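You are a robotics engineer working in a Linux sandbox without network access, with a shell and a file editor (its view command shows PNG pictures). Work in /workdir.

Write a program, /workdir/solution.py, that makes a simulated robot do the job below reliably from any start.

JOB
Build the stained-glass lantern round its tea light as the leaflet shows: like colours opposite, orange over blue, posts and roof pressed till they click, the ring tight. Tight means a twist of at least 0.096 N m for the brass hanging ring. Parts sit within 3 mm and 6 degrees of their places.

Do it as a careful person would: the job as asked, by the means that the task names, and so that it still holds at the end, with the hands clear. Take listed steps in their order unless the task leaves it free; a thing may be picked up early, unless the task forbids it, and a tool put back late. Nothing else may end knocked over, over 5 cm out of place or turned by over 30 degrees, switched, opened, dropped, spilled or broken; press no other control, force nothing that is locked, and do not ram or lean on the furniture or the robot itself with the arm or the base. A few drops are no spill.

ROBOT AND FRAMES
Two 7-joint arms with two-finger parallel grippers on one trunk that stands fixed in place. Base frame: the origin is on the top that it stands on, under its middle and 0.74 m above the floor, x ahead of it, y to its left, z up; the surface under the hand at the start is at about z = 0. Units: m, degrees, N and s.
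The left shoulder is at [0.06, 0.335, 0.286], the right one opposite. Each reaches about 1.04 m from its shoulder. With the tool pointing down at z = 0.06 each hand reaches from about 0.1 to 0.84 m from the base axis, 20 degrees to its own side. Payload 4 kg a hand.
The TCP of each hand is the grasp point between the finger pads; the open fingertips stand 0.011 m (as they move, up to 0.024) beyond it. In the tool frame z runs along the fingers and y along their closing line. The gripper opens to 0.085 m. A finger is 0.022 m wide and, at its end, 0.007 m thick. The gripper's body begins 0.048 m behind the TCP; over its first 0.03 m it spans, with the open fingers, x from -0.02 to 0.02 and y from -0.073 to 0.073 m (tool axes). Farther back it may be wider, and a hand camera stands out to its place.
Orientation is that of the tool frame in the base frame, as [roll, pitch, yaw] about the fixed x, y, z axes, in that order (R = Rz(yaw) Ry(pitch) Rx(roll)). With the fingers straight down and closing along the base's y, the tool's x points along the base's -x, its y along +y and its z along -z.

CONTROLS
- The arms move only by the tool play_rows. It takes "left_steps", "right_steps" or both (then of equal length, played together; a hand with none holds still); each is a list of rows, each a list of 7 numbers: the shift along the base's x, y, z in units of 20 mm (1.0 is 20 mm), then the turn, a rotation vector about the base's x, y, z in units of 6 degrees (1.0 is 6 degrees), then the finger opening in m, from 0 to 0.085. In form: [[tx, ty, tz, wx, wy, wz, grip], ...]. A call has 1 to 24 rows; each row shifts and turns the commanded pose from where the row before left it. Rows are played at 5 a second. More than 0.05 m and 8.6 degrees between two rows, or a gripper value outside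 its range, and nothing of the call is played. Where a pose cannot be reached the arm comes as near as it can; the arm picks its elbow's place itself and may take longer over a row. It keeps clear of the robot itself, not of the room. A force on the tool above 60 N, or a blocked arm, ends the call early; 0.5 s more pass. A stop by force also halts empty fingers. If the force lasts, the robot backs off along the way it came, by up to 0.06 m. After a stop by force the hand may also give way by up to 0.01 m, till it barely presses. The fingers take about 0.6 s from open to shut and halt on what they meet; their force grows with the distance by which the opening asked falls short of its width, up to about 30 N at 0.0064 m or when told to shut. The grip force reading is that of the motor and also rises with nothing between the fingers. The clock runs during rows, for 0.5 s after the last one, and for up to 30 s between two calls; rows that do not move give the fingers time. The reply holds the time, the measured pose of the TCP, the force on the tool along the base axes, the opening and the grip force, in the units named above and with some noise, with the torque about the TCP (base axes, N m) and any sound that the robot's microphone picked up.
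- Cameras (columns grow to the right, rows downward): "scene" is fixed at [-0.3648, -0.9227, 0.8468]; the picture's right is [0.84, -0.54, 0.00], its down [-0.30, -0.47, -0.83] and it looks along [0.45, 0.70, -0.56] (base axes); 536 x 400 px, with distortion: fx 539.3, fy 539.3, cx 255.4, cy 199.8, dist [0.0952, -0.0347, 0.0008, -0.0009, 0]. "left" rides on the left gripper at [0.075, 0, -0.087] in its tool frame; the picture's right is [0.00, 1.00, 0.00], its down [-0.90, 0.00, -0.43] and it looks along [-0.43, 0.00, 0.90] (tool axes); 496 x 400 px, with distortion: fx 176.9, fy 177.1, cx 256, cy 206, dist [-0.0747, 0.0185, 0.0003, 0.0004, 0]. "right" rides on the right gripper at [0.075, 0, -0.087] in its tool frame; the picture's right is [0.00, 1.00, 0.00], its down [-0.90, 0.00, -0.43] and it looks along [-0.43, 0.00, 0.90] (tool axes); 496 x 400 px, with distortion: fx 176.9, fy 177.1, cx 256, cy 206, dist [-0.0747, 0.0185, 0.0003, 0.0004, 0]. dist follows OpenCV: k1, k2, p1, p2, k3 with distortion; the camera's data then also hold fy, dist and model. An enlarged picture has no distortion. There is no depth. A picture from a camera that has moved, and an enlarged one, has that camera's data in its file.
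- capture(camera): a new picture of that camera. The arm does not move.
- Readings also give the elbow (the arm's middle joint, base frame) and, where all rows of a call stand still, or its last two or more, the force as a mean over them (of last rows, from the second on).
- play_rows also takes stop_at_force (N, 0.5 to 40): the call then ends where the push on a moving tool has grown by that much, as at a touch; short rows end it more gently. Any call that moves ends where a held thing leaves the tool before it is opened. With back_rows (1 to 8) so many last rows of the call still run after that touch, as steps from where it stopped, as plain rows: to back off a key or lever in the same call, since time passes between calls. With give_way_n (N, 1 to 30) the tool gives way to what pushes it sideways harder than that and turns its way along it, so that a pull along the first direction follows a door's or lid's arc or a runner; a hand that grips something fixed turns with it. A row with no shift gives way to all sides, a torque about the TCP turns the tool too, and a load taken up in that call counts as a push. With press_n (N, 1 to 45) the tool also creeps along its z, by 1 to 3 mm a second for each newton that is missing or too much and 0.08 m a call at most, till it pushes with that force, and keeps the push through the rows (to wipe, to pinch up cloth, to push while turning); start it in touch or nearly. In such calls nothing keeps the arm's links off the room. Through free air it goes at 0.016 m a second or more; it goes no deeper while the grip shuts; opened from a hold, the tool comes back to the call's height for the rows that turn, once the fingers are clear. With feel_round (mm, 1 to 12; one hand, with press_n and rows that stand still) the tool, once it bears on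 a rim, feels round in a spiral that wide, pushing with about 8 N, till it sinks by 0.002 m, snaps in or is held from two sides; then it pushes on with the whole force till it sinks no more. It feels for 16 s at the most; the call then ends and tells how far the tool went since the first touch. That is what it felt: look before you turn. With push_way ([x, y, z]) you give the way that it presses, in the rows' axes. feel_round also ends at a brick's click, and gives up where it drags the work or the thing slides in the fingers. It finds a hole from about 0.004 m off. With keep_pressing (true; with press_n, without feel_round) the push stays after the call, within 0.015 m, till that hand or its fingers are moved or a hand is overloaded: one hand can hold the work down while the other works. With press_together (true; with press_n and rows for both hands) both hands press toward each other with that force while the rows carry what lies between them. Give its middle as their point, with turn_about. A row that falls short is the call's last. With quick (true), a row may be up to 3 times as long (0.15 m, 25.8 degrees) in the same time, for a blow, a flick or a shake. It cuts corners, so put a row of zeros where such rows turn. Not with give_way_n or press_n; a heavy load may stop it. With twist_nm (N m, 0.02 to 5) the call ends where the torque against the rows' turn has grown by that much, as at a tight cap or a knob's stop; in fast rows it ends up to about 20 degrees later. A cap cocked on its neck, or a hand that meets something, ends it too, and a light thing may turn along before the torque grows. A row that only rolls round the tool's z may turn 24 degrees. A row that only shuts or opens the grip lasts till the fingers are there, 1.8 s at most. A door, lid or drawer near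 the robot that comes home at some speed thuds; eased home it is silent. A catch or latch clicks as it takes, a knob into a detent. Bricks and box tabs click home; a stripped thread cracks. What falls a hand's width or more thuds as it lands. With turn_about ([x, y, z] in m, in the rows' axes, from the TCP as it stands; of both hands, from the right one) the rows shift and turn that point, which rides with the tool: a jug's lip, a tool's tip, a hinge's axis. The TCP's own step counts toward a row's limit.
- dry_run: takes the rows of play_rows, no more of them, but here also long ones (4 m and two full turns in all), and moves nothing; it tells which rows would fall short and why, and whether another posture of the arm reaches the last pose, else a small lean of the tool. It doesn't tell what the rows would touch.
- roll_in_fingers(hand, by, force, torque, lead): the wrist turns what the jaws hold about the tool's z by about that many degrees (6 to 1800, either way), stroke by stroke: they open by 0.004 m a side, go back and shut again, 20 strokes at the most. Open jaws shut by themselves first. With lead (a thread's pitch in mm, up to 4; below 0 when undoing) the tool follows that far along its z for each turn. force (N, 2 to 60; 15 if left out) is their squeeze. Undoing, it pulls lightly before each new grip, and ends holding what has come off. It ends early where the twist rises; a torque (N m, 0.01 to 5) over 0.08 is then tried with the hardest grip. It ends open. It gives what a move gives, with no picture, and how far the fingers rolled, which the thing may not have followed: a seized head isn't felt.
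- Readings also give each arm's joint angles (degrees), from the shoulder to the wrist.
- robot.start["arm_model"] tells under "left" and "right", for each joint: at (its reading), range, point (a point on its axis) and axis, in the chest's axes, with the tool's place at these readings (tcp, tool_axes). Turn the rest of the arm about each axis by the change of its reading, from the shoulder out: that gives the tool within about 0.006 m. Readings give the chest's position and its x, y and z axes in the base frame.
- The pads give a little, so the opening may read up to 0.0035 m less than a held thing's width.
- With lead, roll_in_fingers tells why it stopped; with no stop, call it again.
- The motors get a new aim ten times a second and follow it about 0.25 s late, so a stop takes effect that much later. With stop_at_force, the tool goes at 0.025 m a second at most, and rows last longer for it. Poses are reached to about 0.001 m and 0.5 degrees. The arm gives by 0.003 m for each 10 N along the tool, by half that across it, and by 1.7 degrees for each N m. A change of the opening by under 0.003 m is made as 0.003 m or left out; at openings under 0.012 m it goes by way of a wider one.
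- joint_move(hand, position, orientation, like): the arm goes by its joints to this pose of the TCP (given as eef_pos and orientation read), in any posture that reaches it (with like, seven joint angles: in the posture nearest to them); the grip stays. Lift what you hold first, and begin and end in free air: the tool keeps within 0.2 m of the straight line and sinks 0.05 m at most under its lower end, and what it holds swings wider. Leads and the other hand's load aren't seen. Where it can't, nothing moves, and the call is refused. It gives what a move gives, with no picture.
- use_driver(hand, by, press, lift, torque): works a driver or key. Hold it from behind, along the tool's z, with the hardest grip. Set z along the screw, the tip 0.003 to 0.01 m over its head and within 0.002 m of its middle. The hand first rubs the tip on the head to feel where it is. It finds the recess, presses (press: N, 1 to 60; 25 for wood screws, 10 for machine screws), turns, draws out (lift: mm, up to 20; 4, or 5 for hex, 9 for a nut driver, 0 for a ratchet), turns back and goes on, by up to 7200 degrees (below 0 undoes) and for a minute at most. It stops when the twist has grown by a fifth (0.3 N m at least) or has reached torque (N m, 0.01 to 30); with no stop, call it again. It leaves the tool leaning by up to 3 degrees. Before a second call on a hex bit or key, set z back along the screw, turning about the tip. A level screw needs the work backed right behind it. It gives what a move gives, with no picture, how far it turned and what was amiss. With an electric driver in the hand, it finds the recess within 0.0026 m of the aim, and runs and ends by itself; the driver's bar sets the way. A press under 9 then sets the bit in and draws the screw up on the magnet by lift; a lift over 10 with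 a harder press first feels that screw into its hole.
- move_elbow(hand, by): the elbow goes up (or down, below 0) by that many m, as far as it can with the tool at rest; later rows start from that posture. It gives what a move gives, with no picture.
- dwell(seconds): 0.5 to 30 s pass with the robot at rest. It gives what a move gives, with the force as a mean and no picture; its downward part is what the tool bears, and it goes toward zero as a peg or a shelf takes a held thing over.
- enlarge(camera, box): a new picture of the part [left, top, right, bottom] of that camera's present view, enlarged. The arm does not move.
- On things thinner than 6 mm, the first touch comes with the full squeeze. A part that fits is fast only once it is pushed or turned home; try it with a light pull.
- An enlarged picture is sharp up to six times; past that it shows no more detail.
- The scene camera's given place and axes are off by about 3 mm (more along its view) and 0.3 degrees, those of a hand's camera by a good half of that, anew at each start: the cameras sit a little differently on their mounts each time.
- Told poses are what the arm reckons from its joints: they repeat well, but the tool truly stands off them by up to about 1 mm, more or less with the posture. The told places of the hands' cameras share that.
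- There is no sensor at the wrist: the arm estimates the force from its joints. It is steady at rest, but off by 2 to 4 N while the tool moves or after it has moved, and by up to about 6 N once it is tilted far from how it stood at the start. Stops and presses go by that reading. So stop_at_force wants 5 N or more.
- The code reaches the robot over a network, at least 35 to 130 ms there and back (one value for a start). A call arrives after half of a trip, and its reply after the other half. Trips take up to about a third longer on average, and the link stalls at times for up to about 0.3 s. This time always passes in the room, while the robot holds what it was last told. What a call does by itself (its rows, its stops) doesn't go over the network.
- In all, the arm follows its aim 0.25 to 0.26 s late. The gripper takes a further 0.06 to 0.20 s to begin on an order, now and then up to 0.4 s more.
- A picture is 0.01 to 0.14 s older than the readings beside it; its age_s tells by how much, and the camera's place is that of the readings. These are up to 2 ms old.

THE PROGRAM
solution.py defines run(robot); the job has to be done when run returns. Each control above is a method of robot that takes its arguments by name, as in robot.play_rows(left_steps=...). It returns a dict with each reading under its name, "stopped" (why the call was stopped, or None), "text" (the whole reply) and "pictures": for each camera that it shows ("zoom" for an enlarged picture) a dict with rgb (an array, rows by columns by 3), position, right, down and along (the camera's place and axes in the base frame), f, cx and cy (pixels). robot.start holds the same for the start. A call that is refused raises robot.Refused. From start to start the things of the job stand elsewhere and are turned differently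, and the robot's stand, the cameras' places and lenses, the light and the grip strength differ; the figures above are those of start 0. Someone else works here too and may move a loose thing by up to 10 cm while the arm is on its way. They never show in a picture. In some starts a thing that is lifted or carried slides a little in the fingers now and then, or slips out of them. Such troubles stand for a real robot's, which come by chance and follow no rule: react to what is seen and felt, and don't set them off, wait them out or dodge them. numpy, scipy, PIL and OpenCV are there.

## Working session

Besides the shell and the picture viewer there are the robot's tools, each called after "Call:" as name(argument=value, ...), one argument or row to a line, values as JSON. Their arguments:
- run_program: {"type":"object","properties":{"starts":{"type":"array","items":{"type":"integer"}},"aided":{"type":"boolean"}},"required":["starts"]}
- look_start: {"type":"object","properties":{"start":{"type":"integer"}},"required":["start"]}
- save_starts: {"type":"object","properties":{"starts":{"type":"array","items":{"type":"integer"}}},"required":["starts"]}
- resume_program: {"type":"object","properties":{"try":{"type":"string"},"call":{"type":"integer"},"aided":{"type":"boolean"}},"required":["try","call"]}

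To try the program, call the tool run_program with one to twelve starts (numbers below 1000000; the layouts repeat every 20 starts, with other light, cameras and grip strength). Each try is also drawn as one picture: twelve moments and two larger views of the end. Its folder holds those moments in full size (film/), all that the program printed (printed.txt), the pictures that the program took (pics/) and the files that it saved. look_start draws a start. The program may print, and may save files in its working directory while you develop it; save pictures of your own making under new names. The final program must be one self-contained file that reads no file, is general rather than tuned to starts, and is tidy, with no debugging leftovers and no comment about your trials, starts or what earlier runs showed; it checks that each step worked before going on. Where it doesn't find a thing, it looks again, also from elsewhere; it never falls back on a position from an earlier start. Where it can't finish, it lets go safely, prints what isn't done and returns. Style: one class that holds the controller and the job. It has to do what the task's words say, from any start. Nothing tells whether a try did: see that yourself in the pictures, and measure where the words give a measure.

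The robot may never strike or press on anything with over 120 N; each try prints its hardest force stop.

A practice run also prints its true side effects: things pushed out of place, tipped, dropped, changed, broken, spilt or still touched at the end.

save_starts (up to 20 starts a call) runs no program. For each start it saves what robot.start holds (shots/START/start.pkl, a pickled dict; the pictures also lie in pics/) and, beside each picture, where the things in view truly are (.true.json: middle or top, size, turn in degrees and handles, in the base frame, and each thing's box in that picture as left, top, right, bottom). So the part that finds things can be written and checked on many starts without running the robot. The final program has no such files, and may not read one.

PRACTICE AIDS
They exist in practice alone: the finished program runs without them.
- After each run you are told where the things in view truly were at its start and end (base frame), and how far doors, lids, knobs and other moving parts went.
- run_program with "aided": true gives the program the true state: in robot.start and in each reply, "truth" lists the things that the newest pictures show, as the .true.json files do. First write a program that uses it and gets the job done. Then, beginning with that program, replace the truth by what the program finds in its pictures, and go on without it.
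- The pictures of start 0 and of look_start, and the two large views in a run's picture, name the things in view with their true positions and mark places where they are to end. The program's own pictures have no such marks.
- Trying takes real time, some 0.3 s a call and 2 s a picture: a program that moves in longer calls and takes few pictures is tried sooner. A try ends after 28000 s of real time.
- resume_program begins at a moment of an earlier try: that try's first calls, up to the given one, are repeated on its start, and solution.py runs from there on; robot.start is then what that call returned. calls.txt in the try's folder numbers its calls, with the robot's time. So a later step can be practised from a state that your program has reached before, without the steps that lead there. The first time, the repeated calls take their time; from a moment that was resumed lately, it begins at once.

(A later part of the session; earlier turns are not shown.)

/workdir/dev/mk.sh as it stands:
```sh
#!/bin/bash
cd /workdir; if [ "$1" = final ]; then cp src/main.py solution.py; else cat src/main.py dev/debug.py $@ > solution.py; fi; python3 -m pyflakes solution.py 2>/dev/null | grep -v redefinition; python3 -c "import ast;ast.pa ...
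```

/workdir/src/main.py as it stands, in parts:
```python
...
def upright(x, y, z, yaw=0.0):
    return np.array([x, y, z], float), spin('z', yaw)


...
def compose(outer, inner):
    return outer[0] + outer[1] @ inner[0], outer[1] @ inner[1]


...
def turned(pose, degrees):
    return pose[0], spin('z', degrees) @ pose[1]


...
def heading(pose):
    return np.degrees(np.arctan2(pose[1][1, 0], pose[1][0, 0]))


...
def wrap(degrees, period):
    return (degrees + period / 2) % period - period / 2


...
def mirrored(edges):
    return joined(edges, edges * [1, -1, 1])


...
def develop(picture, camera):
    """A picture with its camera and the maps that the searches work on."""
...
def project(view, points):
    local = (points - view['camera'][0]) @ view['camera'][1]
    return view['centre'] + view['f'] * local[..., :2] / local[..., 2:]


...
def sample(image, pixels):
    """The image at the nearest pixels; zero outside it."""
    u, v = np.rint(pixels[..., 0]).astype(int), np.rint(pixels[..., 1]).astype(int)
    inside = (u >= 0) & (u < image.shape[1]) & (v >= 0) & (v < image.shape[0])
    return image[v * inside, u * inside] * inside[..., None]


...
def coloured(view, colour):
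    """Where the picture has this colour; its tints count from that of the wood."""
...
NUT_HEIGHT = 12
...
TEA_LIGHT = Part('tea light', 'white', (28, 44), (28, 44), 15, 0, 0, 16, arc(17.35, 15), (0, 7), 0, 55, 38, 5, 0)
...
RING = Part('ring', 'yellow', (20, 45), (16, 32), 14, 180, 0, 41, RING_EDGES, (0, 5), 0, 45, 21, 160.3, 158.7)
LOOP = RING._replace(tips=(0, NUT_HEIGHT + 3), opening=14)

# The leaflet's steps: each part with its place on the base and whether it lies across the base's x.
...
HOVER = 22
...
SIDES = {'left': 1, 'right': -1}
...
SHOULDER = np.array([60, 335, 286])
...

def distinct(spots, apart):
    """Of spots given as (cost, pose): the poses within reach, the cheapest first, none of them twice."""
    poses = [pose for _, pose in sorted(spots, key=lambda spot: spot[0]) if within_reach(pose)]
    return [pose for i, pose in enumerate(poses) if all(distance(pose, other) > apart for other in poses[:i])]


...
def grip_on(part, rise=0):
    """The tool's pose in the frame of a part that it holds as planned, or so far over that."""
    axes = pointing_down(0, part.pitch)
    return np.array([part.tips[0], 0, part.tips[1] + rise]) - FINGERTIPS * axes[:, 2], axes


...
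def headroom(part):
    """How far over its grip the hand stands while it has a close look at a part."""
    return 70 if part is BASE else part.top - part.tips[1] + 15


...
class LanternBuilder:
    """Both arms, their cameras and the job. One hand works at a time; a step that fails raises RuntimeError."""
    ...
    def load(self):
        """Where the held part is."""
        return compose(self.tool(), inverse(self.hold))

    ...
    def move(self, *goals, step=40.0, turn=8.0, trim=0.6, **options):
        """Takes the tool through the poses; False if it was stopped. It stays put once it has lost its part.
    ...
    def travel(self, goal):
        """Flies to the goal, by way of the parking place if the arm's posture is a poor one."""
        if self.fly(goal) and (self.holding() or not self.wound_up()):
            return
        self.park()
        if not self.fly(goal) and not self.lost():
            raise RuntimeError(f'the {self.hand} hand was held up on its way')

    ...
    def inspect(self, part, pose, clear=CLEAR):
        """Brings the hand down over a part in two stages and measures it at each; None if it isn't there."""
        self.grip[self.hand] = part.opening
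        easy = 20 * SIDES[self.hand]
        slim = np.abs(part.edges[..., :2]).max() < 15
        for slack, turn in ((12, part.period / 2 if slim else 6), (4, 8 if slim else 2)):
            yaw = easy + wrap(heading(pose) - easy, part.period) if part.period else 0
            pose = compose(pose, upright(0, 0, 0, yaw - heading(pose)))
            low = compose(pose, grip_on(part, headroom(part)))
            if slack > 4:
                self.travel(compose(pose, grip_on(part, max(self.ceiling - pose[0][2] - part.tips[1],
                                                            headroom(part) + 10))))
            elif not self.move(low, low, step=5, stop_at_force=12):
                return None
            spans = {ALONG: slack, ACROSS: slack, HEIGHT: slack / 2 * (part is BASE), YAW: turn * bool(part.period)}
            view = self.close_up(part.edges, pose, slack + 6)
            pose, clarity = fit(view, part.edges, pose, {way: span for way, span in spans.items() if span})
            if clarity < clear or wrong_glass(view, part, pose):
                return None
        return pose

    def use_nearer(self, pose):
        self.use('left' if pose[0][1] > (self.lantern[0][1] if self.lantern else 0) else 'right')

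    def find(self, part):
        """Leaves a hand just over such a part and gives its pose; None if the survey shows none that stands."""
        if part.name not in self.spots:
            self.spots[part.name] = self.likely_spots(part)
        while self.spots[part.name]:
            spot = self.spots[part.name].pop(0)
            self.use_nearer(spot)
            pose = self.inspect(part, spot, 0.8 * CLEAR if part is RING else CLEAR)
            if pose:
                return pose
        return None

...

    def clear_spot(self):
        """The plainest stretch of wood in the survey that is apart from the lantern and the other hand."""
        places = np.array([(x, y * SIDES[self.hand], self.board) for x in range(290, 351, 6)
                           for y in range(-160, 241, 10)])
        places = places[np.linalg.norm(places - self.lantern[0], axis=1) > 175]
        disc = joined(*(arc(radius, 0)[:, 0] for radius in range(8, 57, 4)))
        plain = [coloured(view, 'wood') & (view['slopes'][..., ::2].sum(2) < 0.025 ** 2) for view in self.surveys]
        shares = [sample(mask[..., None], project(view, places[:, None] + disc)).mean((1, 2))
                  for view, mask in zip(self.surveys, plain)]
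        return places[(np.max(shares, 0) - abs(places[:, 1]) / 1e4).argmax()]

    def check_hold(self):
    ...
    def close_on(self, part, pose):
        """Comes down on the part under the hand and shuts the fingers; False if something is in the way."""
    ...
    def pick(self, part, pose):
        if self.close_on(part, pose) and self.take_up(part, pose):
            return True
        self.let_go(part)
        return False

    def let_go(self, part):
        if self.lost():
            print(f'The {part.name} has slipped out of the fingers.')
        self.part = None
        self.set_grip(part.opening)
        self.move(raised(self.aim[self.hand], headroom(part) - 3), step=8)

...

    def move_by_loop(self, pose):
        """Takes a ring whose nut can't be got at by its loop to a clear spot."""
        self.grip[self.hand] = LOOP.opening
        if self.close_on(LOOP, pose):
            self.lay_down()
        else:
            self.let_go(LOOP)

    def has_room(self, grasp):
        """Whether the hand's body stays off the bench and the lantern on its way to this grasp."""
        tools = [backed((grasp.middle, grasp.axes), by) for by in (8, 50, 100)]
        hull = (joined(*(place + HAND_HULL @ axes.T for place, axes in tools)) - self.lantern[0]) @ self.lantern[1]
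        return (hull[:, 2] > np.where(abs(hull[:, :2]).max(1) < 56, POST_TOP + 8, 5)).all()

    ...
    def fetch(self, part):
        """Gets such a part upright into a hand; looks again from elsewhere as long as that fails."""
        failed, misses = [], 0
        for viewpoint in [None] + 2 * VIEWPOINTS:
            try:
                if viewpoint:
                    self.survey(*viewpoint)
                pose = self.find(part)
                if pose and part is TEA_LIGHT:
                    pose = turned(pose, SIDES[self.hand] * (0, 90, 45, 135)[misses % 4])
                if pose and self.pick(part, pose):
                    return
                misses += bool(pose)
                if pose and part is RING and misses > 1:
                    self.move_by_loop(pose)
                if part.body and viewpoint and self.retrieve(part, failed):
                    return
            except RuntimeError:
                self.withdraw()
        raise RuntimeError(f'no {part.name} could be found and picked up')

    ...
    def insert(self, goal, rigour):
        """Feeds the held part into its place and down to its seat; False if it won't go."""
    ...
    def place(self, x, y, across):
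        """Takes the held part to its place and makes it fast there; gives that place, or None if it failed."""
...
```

```bash
cd /workdir; for r in 013_start2 018_start5 018_start6 024_start18 033_start400; do echo $r $(grep -E "M p[0-9]+_00_inspect" runs/$r/log.txt | tail -1 | cut -c1-80); done; grep -n "close_on -> False" runs/033_start400/log.txt | head -3; python3 - <<'E'
import pickle,glob,numpy as np
s=pickle.load(open(sorted(glob.glob('shots/*/start.pkl'))[0],'rb'))
m=s['arm_model']['left']
for k in m: print(k,m[k])
E
ls runs/033_start400/p01*.png; ls runs/034_start515/pics | grep -c png
```

```text
013_start2 M p012_00_inspect q=0.53 at [336.36 141.39 12.61] yaw 0.0 change [-0.05 0.41
018_start5 M p036_00_inspect q=0.73 at [ 212.91 -254.39 15.1 ] yaw 0.1 change [-0.08 0
018_start6 M p037_00_inspect q=0.74 at [ 213.36 -254.44 14.7 ] yaw -0.1 change [-0.1
024_start18 M p017_00_inspect q=0.73 at [332.76 100.57 14.7 ] yaw 0.0 change [-0.35 -0.02
033_start400 M p016_00_inspect q=0.78 at [356.01 258.39 14.7 ] yaw 0.0 change [-0.2 0.34
at [-4.79, 24.23, -45.62, 91.72, 18.05, 71.67, 136.01]
range [[-175.0, 175.0], [-126.0, 126.0], [-175.0, 175.0], [2.0, 145.0], [-175.0, 175.0], [-117.0, 117.0], [-175.0, 175.0]]
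point [[0.06, 0.33, -0.1283], [0.0596, 0.3354, 0.0], [0.145, 0.3489, 0.1919], [0.2273, 0.3513, 0.3856], [0.3658, 0.209, 0.322], [0.438, 0.139, 0.2887], [0.438, 0.139, 0.1212]]
axis [[0.0, 0.0, -1.0], [-0.0834, 0.9965, 0.0], [0.4089, 0.0342, 0.9119], [0.5912, 0.7513, -0.2933], [0.6826, -0.6598, -0.3142], [0.6952, 0.7188, 0.0009], [0.0009, 0.0004, -1.0]]
slides [False, False, False, False, False, False, False]
tcp [0.4382, 0.139, -0.0208]
tool_axes [[-1.0, 0.0009, -0.0009], [0.0009, 1.0, 0.0004], [0.0009, 0.0004, -1.0]]
runs/033_start400/p010_00_inspect.png
runs/033_start400/p011_00_inspect.png
runs/033_start400/p012_00_inspect.png
runs/033_start400/p013_00_survey.png
runs/033_start400/p014_00_survey.png
runs/033_start400/p015_00_inspect.png
runs/033_start400/p016_00_inspect.png
runs/033_start400/p017_00_check_hold.png
runs/033_start400/p018_00_sight.png
runs/033_start400/p019_00_check_slide.png
204
```

```bash
cd /workdir; cp src/main.py src/main_v12.py; python3 - <<'E'
s=open('src/main.py').read()
def rep(a,b):
    global s
    assert s.count(a)==1,a
    s=s.replace(a,b)
rep('''LOOP = RING._replace(tips=(0, NUT_HEIGHT + 3), opening=14)
''','')
rep('''def distinct(spots, apart):''','''def cramped(pose):
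    """Whether the nearer arm can't fold tightly enough to come straight down on this place."""
    return np.linalg.norm(abs(pose[0][:2]) - SHOULDER[:2]) < 250


def distinct(spots, apart):''')
rep("if part.period else 0\n","if part.period else heading(pose)\n")
rep('''    def find(self, part):
''','''    def find(self, part, misses=0):
''')
rep('''            self.use_nearer(spot)
            pose = self.inspect(part, spot, 0.8''','''            self.use_nearer(spot)
            if part is TEA_LIGHT:
                spot = self.roomiest(spot, misses)
            pose = self.inspect(part, spot, 0.8''')
rep('''    def clear_spot(self):
''','''    def bareness(self, points):
        """For each set of points on the bench: the share of it that the survey shows as plain wood."""
        plain = [coloured(view, 'wood') & (view['slopes'][..., ::2].sum(2) < 0.025 ** 2) for view in self.surveys]
        return np.max([sample(mask[..., None], project(view, points)).mean((1, 2))
                       for view, mask in zip(self.surveys, plain)], 0)

    def roomiest(self, spot, misses):
        """A round part's pose, turned so that the open fingers come down on bare wood; after a miss, the next best."""
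        poses = [upright(*spot[0], SIDES[self.hand] * yaw) for yaw in (0, 30, -30, 60, 90, 120)]
        fingers = mirrored(np.array(list(product(range(-15, 16, 3), range(28, 53, 3), [0]))))
        shares = self.bareness(np.array([place + fingers @ axes.T for place, axes in poses]))
        return poses[np.argsort(0.02 * np.arange(len(poses)) - shares)[misses % len(poses)]]

    def clear_spot(self):
''')
rep('''        plain = [coloured(view, 'wood') & (view['slopes'][..., ::2].sum(2) < 0.025 ** 2) for view in self.surveys]
        shares = [sample(mask[..., None], project(view, places[:, None] + disc)).mean((1, 2))
                  for view, mask in zip(self.surveys, plain)]
        return places[(np.max(shares, 0) - abs(places[:, 1]) / 1e4).argmax()]
''','''        return places[(self.bareness(places[:, None] + disc) - abs(places[:, 1]) / 1e4).argmax()]
''')
a=s.index("    def move_by_loop(self, pose):"); b=s.index("    def has_room(self, grasp):")
s=s[:a]+'''    def shift_clear(self, part, pose):
        """Takes the tea light, or the ring by its loop, with a leaning hand to where it is easy to pick up."""
        leaning = part._replace(tips=(-2, part.top / 2), pitch=20)
        pose = upright(*pose[0], wrap(heading(pose), 90))
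        self.travel(compose(pose, grip_on(leaning, headroom(leaning))))
        if self.close_on(leaning, pose):
            spot = self.clear_spot(), pose[1]
            self.travel(compose(spot, grip_on(leaning, HOVER)))
            self.move(compose(spot, grip_on(leaning)), step=2, trim=0, stop_at_force=7)
        self.let_go(leaning)

'''+s[b:]
rep('''                pose = self.find(part)
                if pose and part is TEA_LIGHT:
                    pose = turned(pose, SIDES[self.hand] * (0, 90, 45, 135)[misses % 4])
                if pose and self.pick(part, pose):
                    return
                misses += bool(pose)
                if pose and part is RING and misses > 1:
                    self.move_by_loop(pose)
''','''                pose = self.find(part, misses)
                if pose and part in (TEA_LIGHT, RING) and cramped(pose) or pose and part is RING and misses % 2:
                    self.shift_clear(part, pose)
                elif pose and self.pick(part, pose):
                    return
                misses += bool(pose)
''')
open('src/main.py','w').write(s)
E
grep -n "part in (TEA_LIGHT\|part in PANES\|part in RACKED" src/main.py | head -3; sed -n '/def fetch/,/raise RuntimeError/p' src/main.py
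```

```text
463:    return part in PANES and shares[part.colour] < max(shares.values())
515:            proper = (axis == 0 and lean == square and not roll and (part in RACKED or axes[:, 0] @ frame[:, 2] > 0)
749:        self.spots = {part.name: self.spots[part.name] for part in RACKED if part.name in self.spots}
    def fetch(self, part):
        """Gets such a part upright into a hand; looks again from elsewhere as long as that fails."""
        failed, misses = [], 0
        for viewpoint in [None] + 2 * VIEWPOINTS:
            try:
                if viewpoint:
                    self.survey(*viewpoint)
                pose = self.find(part, misses)
                if pose and part in (TEA_LIGHT, RING) and cramped(pose) or pose and part is RING and misses % 2:
                    self.shift_clear(part, pose)
                elif pose and self.pick(part, pose):
                    return
                misses += bool(pose)
                if part.body and viewpoint and self.retrieve(part, failed):
                    return
            except RuntimeError:
                self.withdraw()
        raise RuntimeError(f'no {part.name} could be found and picked up')
```

```bash
cd /workdir; python3 - <<'E'
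s=open('src/main.py').read()
def rep(a,b):
    global s
    assert s.count(a)==1,a
    s=s.replace(a,b)
rep('''                if pose and part in (TEA_LIGHT, RING) and cramped(pose) or pose and part is RING and misses % 2:
                    self.shift_clear(part, pose)
                elif pose and self.pick(part, pose):
                    return
                misses += bool(pose)
''','''                if pose and part in (TEA_LIGHT, RING) and (cramped(pose) or part is RING and misses):
                    self.shift_clear(part, pose)
                    misses = 0
                elif pose:
                    if self.pick(part, pose):
                        return
                    misses += 1
''')
open('src/main.py','w').write(s)
E
cat > /tmp/rm.py <<'E'
import cv2,pickle,numpy as np,sys,glob
sys.path.insert(0,'src')
import main as M
np.set_printoptions(precision=2,suppress=True,linewidth=200)
def view(f):
    r=pickle.load(open(f,'rb')); pic=dict(r['pic'],rgb=cv2.imread(f[:-3]+'png')[:,:,::-1])
    v=M.develop(pic,r['camera']); v['tint']=v['tint']-r['wood']; return v
from itertools import product
def show(tag,fs,p):
    b=M.LanternBuilder.__new__(M.LanternBuilder); b.surveys=[view(f) for f in fs]; b.hand='left'
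    poses=[M.upright(*p,15,y) for y in (0,30,-30,60,90,120)]
    fingers=M.mirrored(np.array(list(product(range(-15,16,3),range(28,53,3),[0]))))
    print(tag,b.bareness(np.array([a+fingers@x.T for a,x in poses])),round(M.heading(b.roomiest(poses[0],0))))
for d in sorted(glob.glob('runs/033_start*')):
    fs=sorted(glob.glob(d+'/p*_00_survey.pkl'))
    show(d,fs[:2],(320,200))
    if len(fs)>2: show('  moved',fs[2:4],(356,258))
fs=sorted(glob.glob('runs/033_start400/p*_00_survey.pkl'))[2:4]
for p in ((275,150),(275,220),(320,238),(285,250)): show(p,fs,p)
E
python3 /tmp/rm.py
```

```text
runs/033_start317 [0.83 0.83 0.92 0.9  0.92 0.96] -30
runs/033_start400 [0.89 0.86 0.95 0.91 0.91 0.97] -30
  moved [0.83 0.51 0.64 0.17 0.32 0.41] 0
runs/033_start401 [0.86 0.84 0.96 0.88 0.92 0.98] -30
runs/033_start402 [0.82 0.8  0.92 0.87 0.84 0.9 ] -30
runs/033_start403 [0.88 0.86 0.96 0.89 0.88 0.95] -30
runs/033_start404 [0.88 0.86 0.95 0.86 0.83 0.94] -30
runs/033_start405 [0.9  0.87 0.95 0.93 0.93 0.98] -30
runs/033_start406 [0.9  0.9  0.95 0.89 0.94 0.98] -30
runs/033_start408 [0.85 0.82 0.95 0.89 0.86 0.94] -30
runs/033_start409 [0.86 0.83 0.95 0.87 0.86 0.95] -30
runs/033_start412 [0.84 0.83 0.95 0.9  0.93 0.98] -30
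runs/033_start414 [0.86 0.85 0.95 0.88 0.91 0.96] -30
(275, 150) [0.57 0.61 0.55 0.67 0.56 0.63] 60
(275, 220) [0.79 0.88 0.59 0.59 0.72 0.59] 30
(320, 238) [0.52 0.81 0.53 0.88 0.55 0.5 ] 60
(285, 250) [0.98 0.94 0.64 0.75 0.45 0.31] 0
```

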